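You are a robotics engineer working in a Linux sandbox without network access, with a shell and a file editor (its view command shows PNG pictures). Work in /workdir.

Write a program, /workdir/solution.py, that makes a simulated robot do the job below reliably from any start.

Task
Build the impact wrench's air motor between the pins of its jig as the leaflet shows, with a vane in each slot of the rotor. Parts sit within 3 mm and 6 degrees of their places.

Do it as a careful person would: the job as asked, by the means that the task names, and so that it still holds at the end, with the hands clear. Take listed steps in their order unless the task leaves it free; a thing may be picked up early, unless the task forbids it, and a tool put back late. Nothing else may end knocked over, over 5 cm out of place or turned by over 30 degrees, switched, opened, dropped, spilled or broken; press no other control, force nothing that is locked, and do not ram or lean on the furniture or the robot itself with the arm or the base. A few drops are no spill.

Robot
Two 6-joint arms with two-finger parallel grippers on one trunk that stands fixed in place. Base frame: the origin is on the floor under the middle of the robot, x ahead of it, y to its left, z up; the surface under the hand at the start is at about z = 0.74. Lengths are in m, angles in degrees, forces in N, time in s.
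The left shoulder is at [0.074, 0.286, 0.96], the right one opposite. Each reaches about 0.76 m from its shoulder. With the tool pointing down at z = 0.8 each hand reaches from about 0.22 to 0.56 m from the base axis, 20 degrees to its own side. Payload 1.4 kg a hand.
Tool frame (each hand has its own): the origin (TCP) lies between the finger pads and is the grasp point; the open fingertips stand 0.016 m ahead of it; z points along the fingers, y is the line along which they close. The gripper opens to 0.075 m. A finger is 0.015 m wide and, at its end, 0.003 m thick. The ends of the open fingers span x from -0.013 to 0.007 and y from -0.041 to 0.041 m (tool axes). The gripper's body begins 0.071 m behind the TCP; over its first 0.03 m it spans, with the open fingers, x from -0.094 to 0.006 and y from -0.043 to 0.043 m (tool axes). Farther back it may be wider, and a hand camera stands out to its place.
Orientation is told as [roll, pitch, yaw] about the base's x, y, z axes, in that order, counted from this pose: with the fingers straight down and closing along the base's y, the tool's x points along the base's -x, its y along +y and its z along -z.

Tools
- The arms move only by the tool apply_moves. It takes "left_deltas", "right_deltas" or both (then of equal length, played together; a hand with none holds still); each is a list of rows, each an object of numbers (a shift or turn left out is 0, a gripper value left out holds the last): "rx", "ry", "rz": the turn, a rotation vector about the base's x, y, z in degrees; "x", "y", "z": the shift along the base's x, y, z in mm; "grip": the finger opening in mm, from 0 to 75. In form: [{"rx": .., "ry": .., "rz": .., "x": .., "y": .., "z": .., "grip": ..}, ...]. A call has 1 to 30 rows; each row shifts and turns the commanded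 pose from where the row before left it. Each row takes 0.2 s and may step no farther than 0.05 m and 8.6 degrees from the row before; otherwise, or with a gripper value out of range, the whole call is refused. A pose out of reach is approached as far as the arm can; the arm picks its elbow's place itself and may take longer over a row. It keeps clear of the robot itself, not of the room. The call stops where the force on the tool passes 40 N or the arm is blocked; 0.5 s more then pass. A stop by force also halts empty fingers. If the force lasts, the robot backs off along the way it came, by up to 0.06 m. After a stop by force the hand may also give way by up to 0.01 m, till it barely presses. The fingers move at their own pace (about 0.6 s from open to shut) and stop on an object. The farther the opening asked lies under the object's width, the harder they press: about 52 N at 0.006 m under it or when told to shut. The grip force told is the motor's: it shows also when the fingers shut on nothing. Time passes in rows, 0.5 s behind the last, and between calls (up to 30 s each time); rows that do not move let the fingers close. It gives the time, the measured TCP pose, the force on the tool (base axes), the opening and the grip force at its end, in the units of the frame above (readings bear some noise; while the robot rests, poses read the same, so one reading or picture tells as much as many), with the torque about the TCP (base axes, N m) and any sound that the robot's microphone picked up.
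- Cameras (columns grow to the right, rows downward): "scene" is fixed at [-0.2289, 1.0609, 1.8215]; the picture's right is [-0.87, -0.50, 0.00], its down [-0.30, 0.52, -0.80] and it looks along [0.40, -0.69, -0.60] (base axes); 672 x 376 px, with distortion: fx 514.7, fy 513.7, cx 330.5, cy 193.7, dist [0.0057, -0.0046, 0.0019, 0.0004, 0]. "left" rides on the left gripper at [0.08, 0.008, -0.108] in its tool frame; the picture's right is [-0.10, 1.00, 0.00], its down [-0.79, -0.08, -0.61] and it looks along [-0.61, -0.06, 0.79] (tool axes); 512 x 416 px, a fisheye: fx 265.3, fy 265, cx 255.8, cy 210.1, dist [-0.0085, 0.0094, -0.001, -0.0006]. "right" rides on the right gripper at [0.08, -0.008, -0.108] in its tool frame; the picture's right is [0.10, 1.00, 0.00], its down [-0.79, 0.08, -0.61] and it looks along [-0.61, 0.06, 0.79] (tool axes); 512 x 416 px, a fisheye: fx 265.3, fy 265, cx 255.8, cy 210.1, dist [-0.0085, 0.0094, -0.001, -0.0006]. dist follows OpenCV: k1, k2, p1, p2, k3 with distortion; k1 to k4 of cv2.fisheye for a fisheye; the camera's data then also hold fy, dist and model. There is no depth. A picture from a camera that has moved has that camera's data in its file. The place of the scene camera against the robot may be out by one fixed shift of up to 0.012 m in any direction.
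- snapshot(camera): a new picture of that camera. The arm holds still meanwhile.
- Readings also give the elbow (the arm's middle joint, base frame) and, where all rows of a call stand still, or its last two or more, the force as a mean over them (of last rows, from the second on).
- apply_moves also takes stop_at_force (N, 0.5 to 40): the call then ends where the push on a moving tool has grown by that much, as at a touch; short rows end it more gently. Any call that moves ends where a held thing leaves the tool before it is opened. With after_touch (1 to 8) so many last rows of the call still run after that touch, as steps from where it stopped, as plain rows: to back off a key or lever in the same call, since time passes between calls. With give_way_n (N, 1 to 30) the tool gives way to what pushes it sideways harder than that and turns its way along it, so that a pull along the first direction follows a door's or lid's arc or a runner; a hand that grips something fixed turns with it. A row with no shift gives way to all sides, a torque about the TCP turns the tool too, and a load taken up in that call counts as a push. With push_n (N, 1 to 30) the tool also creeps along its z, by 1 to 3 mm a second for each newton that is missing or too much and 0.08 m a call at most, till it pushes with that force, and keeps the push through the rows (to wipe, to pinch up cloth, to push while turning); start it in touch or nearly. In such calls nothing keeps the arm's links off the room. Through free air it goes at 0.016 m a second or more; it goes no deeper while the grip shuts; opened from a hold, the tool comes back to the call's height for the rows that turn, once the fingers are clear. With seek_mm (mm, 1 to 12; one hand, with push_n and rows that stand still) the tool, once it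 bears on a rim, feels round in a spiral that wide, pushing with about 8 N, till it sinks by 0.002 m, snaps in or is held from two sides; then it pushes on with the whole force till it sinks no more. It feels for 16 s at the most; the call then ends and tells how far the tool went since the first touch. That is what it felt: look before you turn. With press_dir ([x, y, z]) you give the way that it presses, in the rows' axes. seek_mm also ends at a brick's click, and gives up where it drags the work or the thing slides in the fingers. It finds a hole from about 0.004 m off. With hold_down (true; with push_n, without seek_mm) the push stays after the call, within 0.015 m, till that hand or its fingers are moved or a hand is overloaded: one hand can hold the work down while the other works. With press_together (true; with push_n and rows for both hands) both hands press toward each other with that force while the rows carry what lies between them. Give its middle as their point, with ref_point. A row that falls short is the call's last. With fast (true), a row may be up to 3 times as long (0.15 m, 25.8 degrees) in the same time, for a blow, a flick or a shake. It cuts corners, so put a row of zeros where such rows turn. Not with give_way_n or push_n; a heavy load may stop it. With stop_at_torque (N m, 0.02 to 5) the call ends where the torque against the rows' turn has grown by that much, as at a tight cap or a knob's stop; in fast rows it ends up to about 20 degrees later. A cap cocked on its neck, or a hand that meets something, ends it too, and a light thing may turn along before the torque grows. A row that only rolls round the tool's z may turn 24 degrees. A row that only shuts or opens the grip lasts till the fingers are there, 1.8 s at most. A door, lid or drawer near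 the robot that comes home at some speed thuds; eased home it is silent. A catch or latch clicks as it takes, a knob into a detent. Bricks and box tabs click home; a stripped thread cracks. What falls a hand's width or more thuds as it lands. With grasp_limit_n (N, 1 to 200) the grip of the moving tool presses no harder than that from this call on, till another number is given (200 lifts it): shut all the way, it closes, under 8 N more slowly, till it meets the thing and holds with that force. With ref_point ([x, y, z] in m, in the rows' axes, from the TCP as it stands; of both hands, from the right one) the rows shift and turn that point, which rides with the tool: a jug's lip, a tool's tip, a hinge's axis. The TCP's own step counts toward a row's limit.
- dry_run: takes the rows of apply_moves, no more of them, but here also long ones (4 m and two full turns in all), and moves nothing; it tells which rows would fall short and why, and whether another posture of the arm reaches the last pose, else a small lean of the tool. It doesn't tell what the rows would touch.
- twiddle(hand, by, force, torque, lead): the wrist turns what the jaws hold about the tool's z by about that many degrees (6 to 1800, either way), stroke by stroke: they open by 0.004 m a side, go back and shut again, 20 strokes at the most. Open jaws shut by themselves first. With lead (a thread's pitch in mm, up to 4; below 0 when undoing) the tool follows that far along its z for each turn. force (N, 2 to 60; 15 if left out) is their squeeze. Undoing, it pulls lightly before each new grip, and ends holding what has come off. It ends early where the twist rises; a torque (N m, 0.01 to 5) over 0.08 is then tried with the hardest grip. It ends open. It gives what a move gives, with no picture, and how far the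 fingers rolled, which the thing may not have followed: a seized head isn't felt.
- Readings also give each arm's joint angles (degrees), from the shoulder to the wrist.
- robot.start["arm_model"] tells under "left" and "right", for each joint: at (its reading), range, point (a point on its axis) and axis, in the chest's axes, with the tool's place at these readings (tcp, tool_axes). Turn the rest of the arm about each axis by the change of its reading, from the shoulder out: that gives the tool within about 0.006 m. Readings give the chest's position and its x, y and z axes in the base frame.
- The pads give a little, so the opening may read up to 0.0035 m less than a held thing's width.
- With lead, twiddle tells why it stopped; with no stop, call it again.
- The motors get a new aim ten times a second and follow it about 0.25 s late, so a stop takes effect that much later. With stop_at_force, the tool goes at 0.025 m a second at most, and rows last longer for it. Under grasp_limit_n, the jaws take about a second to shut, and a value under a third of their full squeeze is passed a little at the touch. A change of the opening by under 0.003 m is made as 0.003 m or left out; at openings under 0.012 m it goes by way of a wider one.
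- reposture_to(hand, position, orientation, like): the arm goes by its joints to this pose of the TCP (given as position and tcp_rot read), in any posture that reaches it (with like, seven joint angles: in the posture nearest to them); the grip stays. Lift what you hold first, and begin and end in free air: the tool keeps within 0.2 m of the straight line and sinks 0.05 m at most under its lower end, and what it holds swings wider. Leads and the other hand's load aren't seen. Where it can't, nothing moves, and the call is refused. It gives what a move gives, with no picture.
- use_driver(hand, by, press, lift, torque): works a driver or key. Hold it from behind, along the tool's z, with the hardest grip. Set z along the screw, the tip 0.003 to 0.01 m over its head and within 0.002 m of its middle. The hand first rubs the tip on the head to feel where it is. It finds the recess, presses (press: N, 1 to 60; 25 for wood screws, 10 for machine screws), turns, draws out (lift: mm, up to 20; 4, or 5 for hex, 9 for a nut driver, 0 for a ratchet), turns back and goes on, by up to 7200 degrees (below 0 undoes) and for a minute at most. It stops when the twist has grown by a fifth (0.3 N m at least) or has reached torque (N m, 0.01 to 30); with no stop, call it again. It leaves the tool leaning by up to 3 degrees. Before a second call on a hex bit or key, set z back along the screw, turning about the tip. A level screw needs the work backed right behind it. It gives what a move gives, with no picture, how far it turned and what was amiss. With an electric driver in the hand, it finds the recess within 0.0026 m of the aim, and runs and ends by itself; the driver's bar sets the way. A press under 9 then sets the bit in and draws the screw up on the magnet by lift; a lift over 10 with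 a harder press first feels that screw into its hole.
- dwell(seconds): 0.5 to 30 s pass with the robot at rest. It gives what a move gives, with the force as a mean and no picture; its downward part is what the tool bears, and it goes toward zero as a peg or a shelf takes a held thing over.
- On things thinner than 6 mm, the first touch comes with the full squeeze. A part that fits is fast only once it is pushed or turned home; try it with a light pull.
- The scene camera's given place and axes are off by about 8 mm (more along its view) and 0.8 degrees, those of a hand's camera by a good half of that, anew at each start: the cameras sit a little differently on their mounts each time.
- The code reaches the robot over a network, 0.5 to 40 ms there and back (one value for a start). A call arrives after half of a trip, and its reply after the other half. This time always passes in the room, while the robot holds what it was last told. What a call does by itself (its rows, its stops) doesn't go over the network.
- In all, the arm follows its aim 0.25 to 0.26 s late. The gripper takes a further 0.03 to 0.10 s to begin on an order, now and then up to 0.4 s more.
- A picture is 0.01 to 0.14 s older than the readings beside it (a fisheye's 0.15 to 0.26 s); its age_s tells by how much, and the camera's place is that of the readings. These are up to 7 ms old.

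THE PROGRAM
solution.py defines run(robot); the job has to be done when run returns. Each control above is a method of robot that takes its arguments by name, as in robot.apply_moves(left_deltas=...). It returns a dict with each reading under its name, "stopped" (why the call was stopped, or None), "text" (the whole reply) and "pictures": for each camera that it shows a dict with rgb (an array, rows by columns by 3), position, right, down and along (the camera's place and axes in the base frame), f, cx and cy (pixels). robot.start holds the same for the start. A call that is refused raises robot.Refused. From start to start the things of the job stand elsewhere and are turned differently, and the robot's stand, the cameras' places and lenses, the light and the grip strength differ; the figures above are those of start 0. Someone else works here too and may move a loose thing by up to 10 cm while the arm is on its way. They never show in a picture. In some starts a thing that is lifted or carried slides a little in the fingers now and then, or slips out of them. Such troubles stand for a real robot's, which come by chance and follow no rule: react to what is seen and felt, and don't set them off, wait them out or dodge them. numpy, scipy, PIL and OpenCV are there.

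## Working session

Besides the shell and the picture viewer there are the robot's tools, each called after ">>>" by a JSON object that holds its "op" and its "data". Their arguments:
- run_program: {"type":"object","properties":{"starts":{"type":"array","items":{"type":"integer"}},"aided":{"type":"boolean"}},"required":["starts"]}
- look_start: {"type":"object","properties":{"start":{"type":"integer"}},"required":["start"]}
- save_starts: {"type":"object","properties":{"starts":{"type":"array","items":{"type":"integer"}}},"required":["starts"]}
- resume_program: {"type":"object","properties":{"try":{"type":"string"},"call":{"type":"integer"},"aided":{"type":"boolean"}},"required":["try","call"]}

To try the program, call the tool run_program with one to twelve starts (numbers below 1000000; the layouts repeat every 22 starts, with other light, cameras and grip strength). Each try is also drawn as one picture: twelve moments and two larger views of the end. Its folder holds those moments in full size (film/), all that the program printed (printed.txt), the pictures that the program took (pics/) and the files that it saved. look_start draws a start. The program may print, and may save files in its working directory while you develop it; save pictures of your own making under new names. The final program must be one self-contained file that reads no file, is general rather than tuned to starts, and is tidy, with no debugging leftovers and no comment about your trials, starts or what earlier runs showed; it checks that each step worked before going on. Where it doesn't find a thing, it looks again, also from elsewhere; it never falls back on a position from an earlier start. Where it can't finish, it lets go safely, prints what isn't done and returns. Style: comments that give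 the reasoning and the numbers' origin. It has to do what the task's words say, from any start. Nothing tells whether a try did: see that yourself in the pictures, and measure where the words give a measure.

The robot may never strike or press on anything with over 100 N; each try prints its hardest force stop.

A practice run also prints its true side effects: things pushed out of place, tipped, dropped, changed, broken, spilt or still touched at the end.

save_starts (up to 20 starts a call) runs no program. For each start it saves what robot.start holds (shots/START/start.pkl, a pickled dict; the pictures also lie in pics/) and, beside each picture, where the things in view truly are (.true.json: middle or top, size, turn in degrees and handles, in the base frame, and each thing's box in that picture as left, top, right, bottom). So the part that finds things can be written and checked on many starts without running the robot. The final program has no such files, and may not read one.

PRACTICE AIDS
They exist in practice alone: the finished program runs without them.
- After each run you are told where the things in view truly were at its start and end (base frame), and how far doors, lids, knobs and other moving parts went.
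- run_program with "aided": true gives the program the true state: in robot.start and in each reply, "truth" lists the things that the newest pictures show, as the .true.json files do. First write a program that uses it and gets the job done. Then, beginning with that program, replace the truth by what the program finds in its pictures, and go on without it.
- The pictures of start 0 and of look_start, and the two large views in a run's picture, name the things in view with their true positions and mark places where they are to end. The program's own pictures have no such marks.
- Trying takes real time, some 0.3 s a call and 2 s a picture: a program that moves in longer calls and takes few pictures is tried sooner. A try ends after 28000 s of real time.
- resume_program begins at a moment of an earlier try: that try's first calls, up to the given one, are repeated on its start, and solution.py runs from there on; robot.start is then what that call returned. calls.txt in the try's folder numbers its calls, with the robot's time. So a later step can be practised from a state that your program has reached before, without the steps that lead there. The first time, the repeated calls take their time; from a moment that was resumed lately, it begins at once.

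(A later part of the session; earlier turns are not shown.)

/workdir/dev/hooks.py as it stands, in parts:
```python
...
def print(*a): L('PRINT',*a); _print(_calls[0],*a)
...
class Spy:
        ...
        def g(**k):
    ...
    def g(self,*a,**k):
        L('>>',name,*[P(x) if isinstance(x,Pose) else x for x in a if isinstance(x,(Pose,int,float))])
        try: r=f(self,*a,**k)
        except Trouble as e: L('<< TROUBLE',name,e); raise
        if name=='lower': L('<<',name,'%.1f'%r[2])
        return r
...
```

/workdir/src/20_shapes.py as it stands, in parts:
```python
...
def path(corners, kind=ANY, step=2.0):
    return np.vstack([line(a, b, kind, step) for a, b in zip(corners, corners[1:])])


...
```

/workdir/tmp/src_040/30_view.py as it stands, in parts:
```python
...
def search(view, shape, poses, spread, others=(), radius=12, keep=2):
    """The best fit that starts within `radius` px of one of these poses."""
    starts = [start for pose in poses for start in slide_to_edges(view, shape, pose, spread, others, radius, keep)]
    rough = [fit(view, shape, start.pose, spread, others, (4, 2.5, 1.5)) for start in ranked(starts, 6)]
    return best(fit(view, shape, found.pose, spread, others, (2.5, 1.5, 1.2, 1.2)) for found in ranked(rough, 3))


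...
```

```bash
cd /workdir && cat > tmp/h4.py <<'EOF'
import pickle,glob,sys,re,os,numpy as np
for d in sorted(sum((glob.glob(f'/workdir/runs/{a}*') for a in sys.argv[1:]),[])):
    if not os.path.exists(d+'/truth.pkl') or not os.path.exists(d+'/log.txt'): continue
    L=open(d+'/log.txt').read().split('\n'); T=pickle.load(open(d+'/truth.pkl','rb')); plan=None
    if not T: continue
    for i,l in enumerate(L):
        if 'plan vane' in l and 'goal' in l: plan=l; lows=0
        if '>> lower' in l and plan: lows+=1
        if 'STEP' in l: plan=None
        if ' miss ' in l: miss=l.split('miss')[1]
        if '>> let_go' in l and plan and lows:
            n=int(l[1:l.index(']')]); g=[float(x) for x in re.search(r'goal \[(.*?)\]',plan).group(1).split()]; way=np.degrees(np.arctan2(g[1],g[0])); lean=re.findall(r'lean (-?\d+)',plan)[1]
            def at(k):
                c=[x[1:3] for x in T[k] if x[0]=='rotor']
                return [(np.hypot(x[1]-c[0][0],x[2]-c[0][1])-11.9,x[3]-788,x[5]) for x in T[k] if c and x[0]=='vane' and abs((np.degrees(np.arctan2(x[2]-c[0][1],x[1]-c[0][0]))-way+180)%360-180)<15 and np.hypot(x[1]-c[0][0],x[2]-c[0][1])<24]
            b=at(max(k for k in T if k<=n)); a=sum((at(k) for k in sorted(k for k in T if k>n)[:4]),[])
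            if abs(way)<120: print(d[-12:],'%4.0f d%2.0f l%2s'%(way,68-g[2],lean),'before %4.1f up %2d tilt %d'%b[0] if b else ' '*24,'after %4.1f t%d'%(a[0][0],a[0][2]) if a else '',miss)
            plan=None
EOF
python tmp/h4.py 041 026 023
```

```text
023_start133  -29 d15 l35 before  0.6 up 25 tilt 0 after  4.2 t0  [-1.4 -0.4 -2.2  0.1 -0.1  0.2]
023_start133   21 d15 l45 before  0.7 up 24 tilt 1 after  0.7 t0  [-0.4 -0.   0.5  0.4 -0.4 -0.1]
023_start133  -31 d15 l30 before  1.1 up 25 tilt 1 after  0.6 t0  [ 1.1 -1.2  0.3  0.1 -0.3 -0.5]
023_start133   18 d15 l35 before  1.1 up 22 tilt 1 after  0.7 t0  [ 1.1 -0.3 -2.5  0.1 -0.2 -0.9]
023_start133  -30 d15 l30 before  0.6 up 24 tilt 0 after  0.6 t0  [ 2.3 -0.6 -1.8  0.2 -0.5  0.1]
023_start133  -31 d15 l30 before -0.2 up 22 tilt 1 after  0.6 t0  [ 0.3 -0.8 -2.7  0.4 -0.5  0.1]
023_start141   33 d15 l25 before -0.2 up 24 tilt 1 after -0.2 t0  [-0.9 -0.5 -0.3 -0.3  0.2  0.2]
023_start141   30 d15 l25 before  0.6 up 23 tilt 1 after -0.2 t0  [ 0.4 -0.2 -1.2 -0.2 -0.1  0.6]
023_start141  -29 d15 l30 before -0.2 up 24 tilt 1 after -0.2 t0  [-0.1 -0.8 -0.2 -0.  -0.  -0.8]
023_start141   31 d15 l25 before  0.6 up 23 tilt 1 after -0.2 t0  [-0.1 -0.2 -0.5 -0.3 -0.3  0.5]
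023_start141  -30 d15 l25 before  0.6 up 23 tilt 1 after  0.6 t0  [ 1.  -0.7 -1.8  0.1 -0.  -0.3]
023_start141  -31 d15 l25 before  0.6 up 23 tilt 1 after -0.2 t0  [ 0.4 -0.3 -1.5  0.2  0.  -0.4]
023_start147   42 d15 l30 before  0.9 up 25 tilt 1 after  0.9 t0  [-0.8  0.4  0.7 -0.2  0.2 -0. ]
023_start147   30 d15 l30 before  0.2 up 22 tilt 1 after  0.6 t0  [ 1.6 -0.1 -1.3 -0.8 -0.3 -0.8]
023_start147  -32 d15 l25 before  1.1 up 23 tilt 1 after  1.1 t0  [ 0.  -0.3 -0.7  0.4  0.4 -0.7]
023_start147  -30 d15 l30 before  1.1 up 25 tilt 1 after  0.6 t0  [ 0.3 -1.2  0.7  0.4 -0.1 -1.7]
023_start147  -32 d15 l25 before -0.2 up 24 tilt 1 after -0.2 t0  [ 1.3 -1.1 -0.8  0.3 -0.  -0.5]
023_start147  -33 d15 l25 before  1.1 up 23 tilt 1 after  1.1 t0  [ 0.5 -0.8 -0.8  0.1  0.2  0. ]
023_start148   24 d15 l20 before  0.7 up 23 tilt 1 after -0.2 t0  [ 1.1 -0.  -1.6  0.2 -0.1 -0.3]
023_start148   33 d15 l25 before  0.6 up 24 tilt 1 after  0.6 t0  [-0.7  0.1 -0.4  0.4 -0.1 -0.1]
023_start148  -30 d15 l20 before -0.2 up 23 tilt 0 after -0.2 t0  [ 0.4 -0.2 -1.   0.1  0.5 -0.1]
023_start148  -30 d15 l20 before  0.6 up 21 tilt 1 after  2.9 t0  [-0.1  0.2 -2.5  0.4  0.1  0.3]
023_start148  -30 d15 l20 before -0.2 up 26 tilt 1 after -0.2 t0  [ 1.1 -0.5  0.3  0.2  0.   0. ]
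023_start148  -31 d15 l20 before  1.1 up 24 tilt 2 after  0.6 t0  [ 0.2 -0.1  0.6  0.4  0.2  0.1]
023_start149   31 d15 l25 before  0.6 up 23 tilt 1 after  4.2 t0  [ 0.8  0.  -0.7  0.2 -0.3 -0.2]
023_start149   28 d15 l30 before  0.2 up 22 tilt 1 after -0.2 t0  [-0.4 -0.4 -3.  -0.4 -0.3  0.6]
023_start149  -32 d15 l20 before  0.3 up 22 tilt 1 after -0.2 t0  [ 0.1 -0.8 -1.8 -0.  -0.1 -0.1]
023_start149  -33 d15 l25 before  1.1 up 24 tilt 1 after  4.2 t0  [ 1.1 -0.2  0.1  0.5 -0.3  1. ]
023_start149  -33 d15 l20 before  0.3 up 24 tilt 1 after  0.3 t0  [ 1.3 -0.9 -1.   0.   0.1  0.1]
023_start149  -33 d15 l20 before  0.3 up 23 tilt 1 after  0.3 t0  [ 0.2 -0.7 -1.2  0.1  0.1 -0. ]
023_start150  -31 d15 l25 before  1.1 up 27 tilt 0 after  1.1 t0  [-0.2 -0.3 -0.8 -0.   0.1  0.3]
023_start150   26 d15 l25 before  0.6 up 23 tilt 1 after -0.7 t0  [-0.9 -0.5 -2.  -0.2  0.2 -0.1]
023_start150   27 d15 l25 before  0.2 up 22 tilt 1 after  0.2 t0  [-0.4 -1.2 -2.3 -0.3  0.3  2.6]
023_start150  -32 d15 l25 before  0.6 up 21 tilt 1 after  0.6 t0  [ 0.4 -0.2 -3.4  0.1  0.2  0.2]
023_start150   26 d15 l25 before  0.6 up 23 tilt 1 after  4.2 t0  [-0.1 -0.1 -0.8 -0.6 -0.4 -0.5]
023_start150   30 d15 l25 before  0.6 up 19 tilt 1 after  1.1 t0  [ 1.4 -0.5 -4.3 -0.5 -0.3  0.6]
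026_start198   29 d15 l25 before -0.2 up 23 tilt 1 after  2.0 t0  [-2.1 -0.1 -2.5 -0.3  0.1 -0.3]
026_start198   30 d15 l25 before  1.5 up 23 tilt 1 after  2.0 t0  [-2.  -0.9 -1.7 -0.6  0.3  0.1]
026_start198   32 d15 l25 before  0.2 up 26 tilt 1 after -0.7 t0  [-1.6 -0.   1.  -0.4  0.3  0.1]
026_start198   31 d15 l25 before -0.2 up 24 tilt 1 after  4.2 t0  [-1.  -0.9 -1.3 -0.6  0.5  0.7]
026_start198   32 d15 l25 before  1.5 up 23 tilt 2 after  3.8 t0  [-0.9 -0.6 -0.6 -0.5 -0.3  0.4]
026_start198   33 d15 l25 before  0.6 up 21 tilt 1 after -0.2 t0  [ 0.7 -0.5 -2.4 -0.5  0.1  0.6]
026_start200   31 d15 l25 before  0.6 up 23 tilt 0 after  1.1 t0  [ 0.8  1.1 -1.6  0.3 -0.3  0.5]
026_start200   30 d15 l30 before  1.1 up 23 tilt 0 after  0.6 t0  [ 0.3  0.2 -0.7  0.2 -0.1 -0.3]
026_start200  -30 d15 l20 before -0.2 up 22 tilt 1 after -0.2 t0  [-0.1 -0.6 -1.7 -0.1  0.2 -0.7]
026_start200  -32 d15 l20 before -0.2 up 24 tilt 1 after  0.6 t0  [-0.  -1.  -0.5  0.1 -0.  -0.3]
026_start200  -32 d15 l20 before -0.2 up 25 tilt 1 after -0.7 t0  [ 1.5 -0.8 -0.3 -0.3 -0.5  0.1]
026_start200  -30 d15 l20 before  0.6 up 24 tilt 2 after  0.6 t0  [-0.1 -0.4  0.6 -0.3 -0.2 -0.3]
026_start202   29 d15 l25 before  1.1 up 25 tilt 3 after  1.1 t0  [-2.6  0.5 -0.9 -0.3  0.3 -2.5]
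026_start202   27 d15 l25 before  2.4 up 20 tilt 7 after  0.2 t0  [ 0.1  0.1 -2.3 -0.4 -0.1  0.5]
026_start202   29 d15 l25 before  0.2 up 23 tilt 1 after  0.2 t0  [-1.2 -1.1 -1.7 -0.6  0.1  0.1]
026_start202   28 d15 l25 before  0.2 up 21 tilt 1 after  0.6 t0  [ 0.2 -0.7 -2.3 -0.2 -0.3  1.8]
026_start202   25 d15 l35 before  1.5 up 23 tilt 1 after  1.5 t0  [-0.1 -0.1  0.4 -0.5  0.2 -0.1]
026_start202   29 d15 l25 before  0.2 up 19 tilt 5 after  3.8 t0  [ 0.3 -0.5 -2.8 -0.4 -0.3  0.5]
026_start203   30 d15 l15 before  1.5 up 26 tilt 1 after  0.6 t0  [ 0.3  0.8 -1.2  0.6  0.1 -0.5]
026_start203   27 d15 l20 before  0.2 up 23 tilt 1 after  0.2 t0  [-0.  -0.1 -1.4 -0.3 -0.1 -0.4]
026_start203  -30 d15 l15 before  1.1 up 23 tilt 1 after  1.1 t0  [ 0.2 -0.  -1.2  0.1  0.2 -0.2]
026_start203   29 d15 l15 before  1.5 up 23 tilt 0 after  4.2 t0  [ 0.9  0.2 -0.6  0.2  0.1 -0.4]
026_start203   28 d15 l15 before -0.2 up 22 tilt 1 after -0.2 t0  [ 0.8  0.6 -2.9  0.4 -0.2 -0.3]
026_start203   29 d15 l15 before -0.2 up 23 tilt 0 after -0.2 t0  [ 1.1  0.1 -1.8 -0.2 -0.1 -0.5]
026_start204  -28 d15 l35 before -0.2 up 23 tilt 1 after  4.2 t0  [-0.2 -0.5 -1.1  0.3 -0.2 -0.1]
026_start204  -17 d15 l40 before  0.7 up 23 tilt 1 after  0.7 t0  [ 0.9  0.  -1.   0.2 -0.5  0.1]
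026_start204  -30 d15 l30 before  0.6 up 22 tilt 1 after  0.6 t0  [ 0.5  0.  -2.8  0.2 -0.2  1.4]
026_start204  -19 d15 l35 before  0.7 up 23 tilt 1 after  0.5 t0  [ 0.3 -0.1 -0.4  0.6 -0.   0.3]
026_start204  -31 d15 l30 before  0.6 up 24 tilt 1 after -0.2 t0  [ 1.1 -0.5 -0.6  0.1 -0.2  0.4]
026_start204  -29 d15 l30 before  0.6 up 21 tilt 1 after  0.6 t0  [ 0.5 -0.5 -2.2  0.2  0.   0.3]
026_start205   30 d15 l35 before -0.2 up 22 tilt 1 after -0.2 t0  [-0.9 -0.2 -2.8 -0.2  0.1 -1.5]
026_start205   30 d15 l35 before  0.6 up 25 tilt 1 after  4.2 t0  [-0.5  0.3  1.3 -0.1  0.2 -0.4]
026_start205   31 d15 l35 before  0.6 up 24 tilt 1 after -0.2 t0  [-0.4  0.5 -0.7 -0.3 -0.1 -1.2]
026_start205   29 d15 l35 before  1.5 up 21 tilt 1 after  1.5 t0  [-0.   0.4 -2.8 -0.3  0.1  0.2]
026_start205  -22 d15 l35 before -0.2 up 26 tilt 1 after  1.1 t0  [ 1.9  0.2  0.6  0.2 -0.2 -0. ]
026_start205   27 d15 l35 before  0.6 up 21 tilt 1 after  1.5 t0  [ 0.1  0.1 -1.8 -0.1 -0.1  0.7]
026_start206   28 d15 l20 before  2.0 up 24 tilt 1 after  2.0 t0  [ 1.4 -0.6  0.2  0.1  0.  -1.9]
026_start206   29 d15 l20 before  1.1 up 23 tilt 1 after  1.5 t0  [ 1.1 -0.2 -0.7  0.3 -0.4 -1.1]
026_start206  -29 d15 l20 before -0.2 up 21 tilt 1 after  0.6 t0  [ 0.2 -0.3 -3.2  0.5  0.2 -0. ]
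026_start206   29 d15 l20 before  2.0 up 22 tilt 0 after  0.6 t0  [ 0.8  0.1 -0.6 -0.  -0.4 -0.2]
026_start206   32 d15 l20 before -0.2 up 24 tilt 0 after -0.2 t0  [ 1.3 -0.1 -1.9  0.2 -0.1 -0.4]
026_start206  -31 d15 l20 before -0.2 up 22 tilt 1 after  1.1 t0  [-0.3 -0.6 -1.7 -0.1  0.6 -0.2]
026_start209   31 d15 l30 before -0.2 up 23 tilt 1 after  1.5 t0  [-0.1 -0.5 -1.8 -0.3  0.7 -0.1]
026_start209   32 d15 l30 before  0.6 up 22 tilt 1 after  3.4 t0  [-0.1 -0.1 -2.  -0.2 -0.2 -1.3]
026_start209  -35 d15 l25 before -0.2 up 24 tilt 0 after -0.2 t0  [-0.6  0.1  0.6  0.2  0.1 -0.3]
026_start209   29 d15 l25 before  0.6 up 21 tilt 1 after  0.6 t0  [-0.2 -0.2 -2.  -0.3 -0.2 -0.3]
026_start209  -32 d15 l25 before -0.2 up 22 tilt 1 after  0.6 t0  [ 0.5 -0.2 -2.1  0.1 -0.2 -0.1]
026_start209  -31 d15 l25 before -0.2 up 21 tilt 1 after -0.2 t0  [-0.2 -0.2 -2.6 -0.   0.3 -0.1]
026_start210  -30 d15 l25 before  2.5 up 24 tilt 0 after  2.0 t0  [ 0.5 -0.3 -1.  -0.   0.3  0.2]
026_start210   29 d15 l25 before  0.6 up 23 tilt 1 after  0.6 t0  [-0.8 -0.5 -0.3 -0.6  0.1  1.1]
026_start210   32 d15 l25 before  0.6 up 24 tilt 1 after -0.2 t0  [-0.8  0.4 -0.5 -0.2 -0.3 -0.5]
026_start210  -31 d15 l25 before  1.1 up 23 tilt 1 after  2.0 t0  [ 0.9 -0.7 -2.5 -0.1  0.2 -2.4]
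026_start210   30 d15 l25 before  0.6 up 21 tilt 1 after  2.0 t0  [ 0.6 -0.4 -2.3 -0.3 -0.2  0. ]
026_start210   30 d15 l25 before  0.6 up 21 tilt 1 after  1.1 t0  [ 0.1 -0.3 -2.5 -0.2 -0.2 -0. ]
026_start211   30 d15 l40 before  2.0 up 23 tilt 1 after  4.2 t0  [ 1.8  0.4 -1.4  0.5 -0.3 -0.1]
026_start211   31 d15 l40 before  0.6 up 23 tilt 1 after  0.6 t0  [-1.6  0.3 -0.2  0.3  0.2  0.3]
026_start211   29 d15 l40 before  0.2 up 23 tilt 1 after -0.2 t0  [ 0.3 -0.4 -1.1 -0.8  0.   0.6]
026_start211   29 d15 l40 before  1.5 up 23 tilt 1 after  1.5 t0  [ 0.2 -0.3 -0.9 -0.4  0.   0. ]
026_start211   31 d15 l40 before  1.5 up 22 tilt 1 after  0.6 t0  [ 0.2 -0.  -2.2 -0.5 -0.2  0.4]
026_start211   30 d15 l40 before  0.6 up 21 tilt 1 after  0.6 t0  [ 0.6 -0.3 -2.  -0.5 -0.1 -0.4]
026_start212   32 d15 l35 before  0.6 up 22 tilt 1 after  1.1 t0  [-1.4 -0.2 -2.9 -0.1 -0.1 -0.2]
026_start212   30 d15 l35 before  0.6 up 20 tilt 1 after -0.2 t0  [ 0.4 -0.3 -3.3 -0.4  0.1  0.8]
026_start212   30 d15 l35 before  1.5 up 23 tilt 1 after  2.0 t0  [-1.6 -0.6 -1.6 -0.7  0.2  0.3]
026_start212   31 d15 l35 before  0.6 up 22 tilt 1 after  0.6 t0  [-0.4 -0.4 -1.4 -0.1 -0.   0.2]
041_start286   31 d20 l25 before  1.1 up 19 tilt 5 after -0.2 t0  [-2.4 -0.7 -1.  -1.   0.8  0.6]
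041_start286  -29 d15 l35 before  2.0 up 24 tilt 6 after  1.1 t0  [-1.1  0.2  0.2 -0.2  0.2 -0.5]
041_start286  -35 d20 l25 before  2.5 up 19 tilt 8 after  1.1 t0  [ 1.6 -0.3 -0.3 -0.1 -0.5 -0.3]
041_start286   32 d20 l25 before  1.5 up 17 tilt 6 after  1.5 t0  [-0.5 -0.3 -2.2 -0.4 -0.1 -0.2]
041_start286  -30 d19 l25 before  2.0 up 21 tilt 6 after  0.6 t0  [ 2.3 -0.3  0.8  0.2 -0.3  0.4]
041_start286   28 d20 l25 before  2.0 up 16 tilt 6 after -0.2 t0  [-0.4 -0.7 -2.2 -0.4 -0.1  0.2]
041_start287  -31 d20 l30 before  1.5 up 24 tilt 5 after -0.7 t0  [-0.  -0.3  0.8  0.4 -0.4 -0.3]
041_start287   32 d16 l40 before  1.1 up 23 tilt 6 after  2.0 t0  [ 0.2  0.1 -0.6 -0.1  0.1  1. ]
041_start287   94 d15 l40 before  3.1 up 27 tilt 4 after  0.1 t0  [-0.3 -0.4  2.2  0.5  0.2  0.2]
041_start287  -89 d16 l40 before  2.1 up 26 tilt 7 after  3.1 t0  [ 2.3 -0.4  1.2  0.3  0.2  0.1]
041_start291   29 d24 l10 before  3.4 up 15 tilt 6 after  1.1 t0  [ 2.1  0.  -1.1  0.   0.1 -0.6]
041_start291  -26 d24 l15                          after  0.6 t0  [ 1.3 -0.2 -0.6  0.   0.4  1.6]
041_start291   96 d20 l30 before  1.1 up 22 tilt 5 after  0.1 t0  [ 0.1 -0.4  0.6  0.4 -0.2  0.3]
041_start291  -93 d16 l10 before  3.1 up 23 tilt 5 after  1.1 t0  [ 1.9 -0.   0.1 -0.   0.2 -0.5]
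041_start292  -33 d15 l35 before  2.0 up 23 tilt 6 after  2.0 t0  [ 0.4 -0.1 -0.4  0.1 -0.   0.5]
041_start293   35 d16 l35 before  1.1 up 26 tilt 6 after -0.2 t0  [-2.1 -0.2  0.7 -0.3  0.4 -1.4]
041_start293  -27 d15 l35 before  1.5 up 25 tilt 6 after  2.4 t0  [ 1.6 -0.3  0.2  0.1 -0.4  0.9]
041_start293  -91 d15 l45 before  3.1 up 25 tilt 4 after  3.1 t0  [ 2.4 -1.1  0.5 -0.4 -0.3 -4.1]
041_start296   26 d24 l20 before  1.5 up 17 tilt 6 after  0.6 t0  [-1.9 -0.4  0.5 -0.2  0.3  1.6]
```

```bash
cd /workdir && cat > tmp/h5.py <<'EOF'
# last truth with vanes in view: heading:r/yaw relative to the rotor's slots
import pickle,glob,sys,os,numpy as np
for d in sorted(sum((glob.glob(f'/workdir/runs/{a}*') for a in sys.argv[1:]),[])):
    T=pickle.load(open(d+'/truth.pkl','rb')); L=open(d+'/log.txt').read().split('\n'); res={}
    turns=[int(l[1:l.index(']')]) for l in L if 'plan rotor' in l]; n0=turns[-1]+18
    for k in sorted(T):
        r=[x for x in T[k] if x[0]=='rotor']
        if k<n0 or not r: continue
        r=r[0]; ry=r[4]
        for x in T[k]:
            rad=np.hypot(x[1]-r[1],x[2]-r[2])
            if x[0]=='vane' and rad<22 and x[3]<791:
                a=np.degrees(np.arctan2(x[2]-r[2],x[1]-r[1])); res[int(round((a-30)/60)%6)]='%4.1f/%+d'%(rad,(x[4]-30+30)%60-30)
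    print(d[-3:],'rotor %+d'%((ry-30+30)%60-30),'turns',len(turns)-1,' '.join(res.get(k,'   -   ') for k in range(6)))
EOF
python tmp/h5.py 041; grep -n "slot \|plan rotor\|STEP" runs/041_start287/log.txt | tail -32
```

```text
286 rotor -20 turns 63 15.3/-24 16.2/-24 14.2/-23 13.2/-23 13.9/-23 14.9/-24
287 rotor +0 turns 4 14.8/-3 14.0/-3 12.5/-3 13.0/-3 14.0/-3 15.3/-3
291 rotor +1 turns 0 12.5/+0 12.0/+2 12.5/+3 11.7/+2 13.0/+0 12.5/+0
292 rotor +11 turns 22    -       -    13.6/+8    -       -       -   
293 rotor -2 turns 2 11.7/+0    -    13.9/-2 13.4/-1 15.0/-2 13.9/+1
296 rotor +23 turns 20    -       -    12.0/+21    -       -       -   
275:[282]   slot 90 0.3
276:[282] STEP ['vane'] 4 
337:[332]   slot -149 1.2
338:[332] STEP ['vane'] 3 
379:[367]   slot 152 1.3
380:[367] STEP ['vane'] 2 
429:[410]   slot -89 3.6
430:[410] STEP ['bronze end plate'] 1 
433:[413]   slot 31 3.3
434:[413]   slot 91 0.7
435:[413]   slot 151 1.2
436:[413]   slot -149 1.1
437:[413]   slot -89 3.1
440:[416]   slot -29 0.1
441:[416] plan rotor left merit 87 pick yaw -59 lean 25 set yaw 11 lean 25 goal [-0.   0.3 28. ] y101.0 t0.0 0.3s
455:[435] plan rotor left merit 88 pick yaw -49 lean 25 set yaw 0 lean 25 goal [-0.6  0.3 27.9] y150.0 t0.0 0.4s
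469:[454] STEP ['bronze end plate'] 1 
472:[457]   slot 150 1.2
473:[457]   slot -150 1.0
474:[457]   slot -90 1.4
475:[457]   slot 30 5.4
476:[457]   slot 90 1.8
479:[460]   slot -30 0.6
480:[460] plan rotor left merit 88 pick yaw -60 lean 25 set yaw 10 lean 25 goal [-0.2  0.3 28. ] y-139.7 t0.1 0.4s
494:[479] plan rotor left merit 88 pick yaw -50 lean 25 set yaw -0 lean 25 goal [-0.3  0.2 28. ] y-90.0 t0.0 0.4s
508:[498] STEP ['bronze end plate'] 1 
511:[501]   slot -90 1.7
512:[501]   slot 30 2.8
513:[501]   slot 90 2.4
514:[501]   slot 150 1.0
515:[501]   slot -150 1.3
518:[504]   slot -30 2.6
```

```bash
cd /workdir && grep -n "plan vane" runs/041_start293/log.txt | cut -c1-130 | sed -n 7,12p; sed -n '/^\[4[4-9][0-9]\]/p;/^\[50[0-6]\]/p' runs/041_start293/log.txt | grep -v "grip \|see rack" | awk '/plan vane/{p=1} p' | cut -c1-230 | sed 's/corr \[[^]]*\] //; s/F \[[^]]*\] //' | head -60
```

```text
372:[452] plan vane right merit 45 pick yaw 90 lean 44 set yaw 90 lean 50 goal [ -0.1 -11.9  52.5] y-90.0 t5.0 1.5s
373:[452] plan vane right merit 40 pick yaw 90 lean 49 set yaw 92 lean 55 goal [  0.4 -11.9  52.5] y-87.8 t5.0 0.4s
496:[576] plan vane left merit 47 pick yaw -90 lean 39 set yaw -30 lean 40 goal [-10.7   6.5  45.1] y-30.0 t0.0 1.7s
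497:[576] plan vane left merit 49 pick yaw -90 lean 39 set yaw -33 lean 40 goal [-10.4   7.   45.1] y-33.0 t0.0 0.3s
538:[611] plan vane right merit 39 pick yaw 90 lean 38 set yaw 90 lean 45 goal [  0.3 -11.7  52.6] y-90.0 t5.0 1.4s
539:[611] plan vane right merit 48 pick yaw 90 lean 38 set yaw 88 lean 45 goal [ -0.2 -11.6  52.6] y-92.5 t5.0 0.3s
[452] plan vane right merit 45 pick yaw 90 lean 44 set yaw 90 lean 50 goal [ -0.1 -11.9  52.5] y-90.0 t5.0 1.5s
[452] plan vane right merit 40 pick yaw 90 lean 49 set yaw 92 lean 55 goal [  0.4 -11.9  52.5] y-87.8 t5.0 0.4s
[452] >> close_on
[456] look right A tool [ -55.2 -156.3   76.7] lag [-0.5 -0.1  1.7] open 23.9 
[459] look right A tool [ -54.2 -151.4   55.9] lag [ 0.6 -1.4  0.4] open 23.9 
[462] look right A tool [ -56.6 -149.4   48.6] lag [-0.3 -0.4  1.1] open 23.9 
[465] look right A tool [ -53.8 -150.    47.4] lag [ 0.7 -0.7  0.3] open 23.9 
[466]   shut at 2.1
[470] look right A tool [  3.6 -27.  134.6] lag [ 1.  -0.6  0.8] open 2.1 held [  2.8 -16.8  95.8] y-87.9 t4.5
[470] >> enter [ -6.9 -12.   40. ] y-120.0 t5.0
[470] >> align [ -6.9 -12.   43. ] y-120.0 t5.0
[473] look right A tool [ -2.  -22.4 109.7] lag [ 0.1 -0.2  0.7] open 2.1 held [ -2.4 -11.9  71. ] y-87.9 t5.0
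[473]   see_seated rotor True 0.54/72 [ 0.7  0.2 27.9] y29.8 t0.0 moved [ 0.8  0.3 -0.1 -0.   0.  -2.4]
[473]   miss [-1.7 -3.1 -0.1  0.2  0.1  2.3]
[476] look right A tool [  1.1 -23.2 108.9] lag [-0.5  0.9  0.7] open 1.9 held [  0.7 -12.8  70.2] y-89.9 t4.8
[476]   see_seated rotor True 0.53/71 [ 0.8  0.1 27.9] y31.5 t0.0 moved [ 0.1 -0.1  0.   0.  -0.   1.7]
[476]   miss [-0.9 -0.4 -0.8  0.1 -0.2 -1.5]
[479] look right A tool [  1.  -24.9 107.5] lag [-0.9 -0.6 -1.4] open 1.9 held [  0.4 -14.5  68.8] y-88.4 t4.8
[479]   see_seated rotor True 0.59/65 [ 0.7  0.4 27.9] y26.4 t0.0 moved [-0.1  0.3 -0.  -0.   0.  -5.1]
[479]   miss [ 1.3  0.7 -2.  -0.4 -0.2  5.1]
[482] look right A tool [ -0.4 -24.6 111.1] lag [-0.1 -0.6  1.4] open 1.9 held [  0.  -13.9  72.4] y-93.5 t5.1
[482]   see_seated rotor True 0.55/79 [ 0.2 -0.1 28. ] y32.5 t0.0 moved [-0.5 -0.5  0.1 -0.  -0.   6.1]
[482]   miss [-0.1 -0.8  1.4  0.7  0.1 -6. ]
[485] look right A tool [  1.6 -24.9 109.8] lag [-0.3 -0.7  0.4] open 1.9 held [  0.8 -14.3  70.6] y-87.5 t5.0
[485]   see_seated rotor True 0.57/67 [ 0.5  0.1 28. ] y31.3 t0.0 moved [ 0.3  0.1  0.  -0.   0.  -1.3]
[485]   miss [ 0.6 -0.  -0.3 -0.2  0.   1.2]
[485] >> lower [ -6.9 -12.   33. ] y-120.0 t5.0
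[488] look right A tool [  1.5 -24.1  97.6] lag [-0.6 -0.  -1.7] open 1.9 held [  0.8 -13.6  58.4] y-88.6 t4.9
[488]   see_seated rotor False 0.62/36 [ 0.1  0.5 28.5] y22.6 t0.0 moved 
[488] << TROUBLE lower the rotor is not to be seen
[488] << TROUBLE enter the rotor is not to be seen
[491] look right A tool [  2.7 -26.3 133.6] lag [0.1 0.3 2. ] open 1.9 held [  1.9 -15.6  94.5] y-88.8 t5.2
[491] >> enter [ -6.9 -12.   40. ] y-120.0 t5.0
[491] >> align [ -6.9 -12.   43. ] y-120.0 t5.0
[494] look right A tool [ -1.6 -22.3 109.8] lag [-1.1 -0.1  1.2] open 1.9 held [ -2.1 -12.2  70.4] y-88.3 t4.2
[494]   see_seated rotor True 0.56/79 [ 0.7  0.1 27.9] y30.6 t0.0 moved [ 0.3  0.  -0.1 -0.  -0.  -0.7]
[494]   miss [-1.4 -2.9 -0.6  0.3 -0.8  1.2]
[497] look right A tool [  2.2 -24.3 108.7] lag [-0.5 -0.4 -0.2] open 1.9 held [  1.5 -13.6  69.5] y-89.9 t5.2
[497]   see_seated rotor True 0.53/65 [ 0.5  0.1 28. ] y37.1 t0.0 moved [-0.2 -0.   0.1  0.   0.   6.5]
[497]   miss [ 0.  -0.7 -1.4  0.3  0.2 -7. ]
[500] look right A tool [  4.4 -23.7 110. ] lag [-0.4  0.1  0.7] open 1.9 held [  3.  -13.1  70.1] y-82.9 t5.0
[500]   see_seated rotor True 0.56/63 [ 0.6 -0.1 27.9] y36.5 t0.0 moved [ 0.1 -0.1 -0.1  0.   0.  -0.6]
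[500]   miss [-0.5  0.8 -0.9 -0.  -0.   0.6]
[503] look right A tool [  4.2 -23.6 109.6] lag [-0.5  0.9 -0.1] open 1.9 held [  2.8 -13.1  70.1] y-83.5 t4.8
[503]   see_seated rotor True 0.59/78 [ 0.8  0.1 27.9] y43.5 t0.0 moved [ 0.1  0.1  0.  -0.  -0.   7. ]
[503]   miss [-0.4 -1.1 -0.9  0.4 -0.1 -6.9]
[504] TEXT right hand out of reach, approached as far as the arm can: row 7 (row 7: the arm can't take that pose from this posture; short by 0.004 m and 0.0 degrees)
[506] look right A tool [ -9.8 -29.1 120.9] lag [-20.7  -4.9  10.4] open 1.9 held [-11.7 -19.7  81.8] y-75.5 t3.7
[506]   see_seated rotor True 0.56/98 [ 1.  -0.1 27.7] y30.0 t0.0 moved [  0.3  -0.2  -0.3  -0.   -0.  -13.5]
[506]   miss [  4.8 -12.7  11.6   0.1  -1.3  14.5]
[506] << TROUBLE align the vane bears on something
[506] << TROUBLE enter the vane bears on something
```

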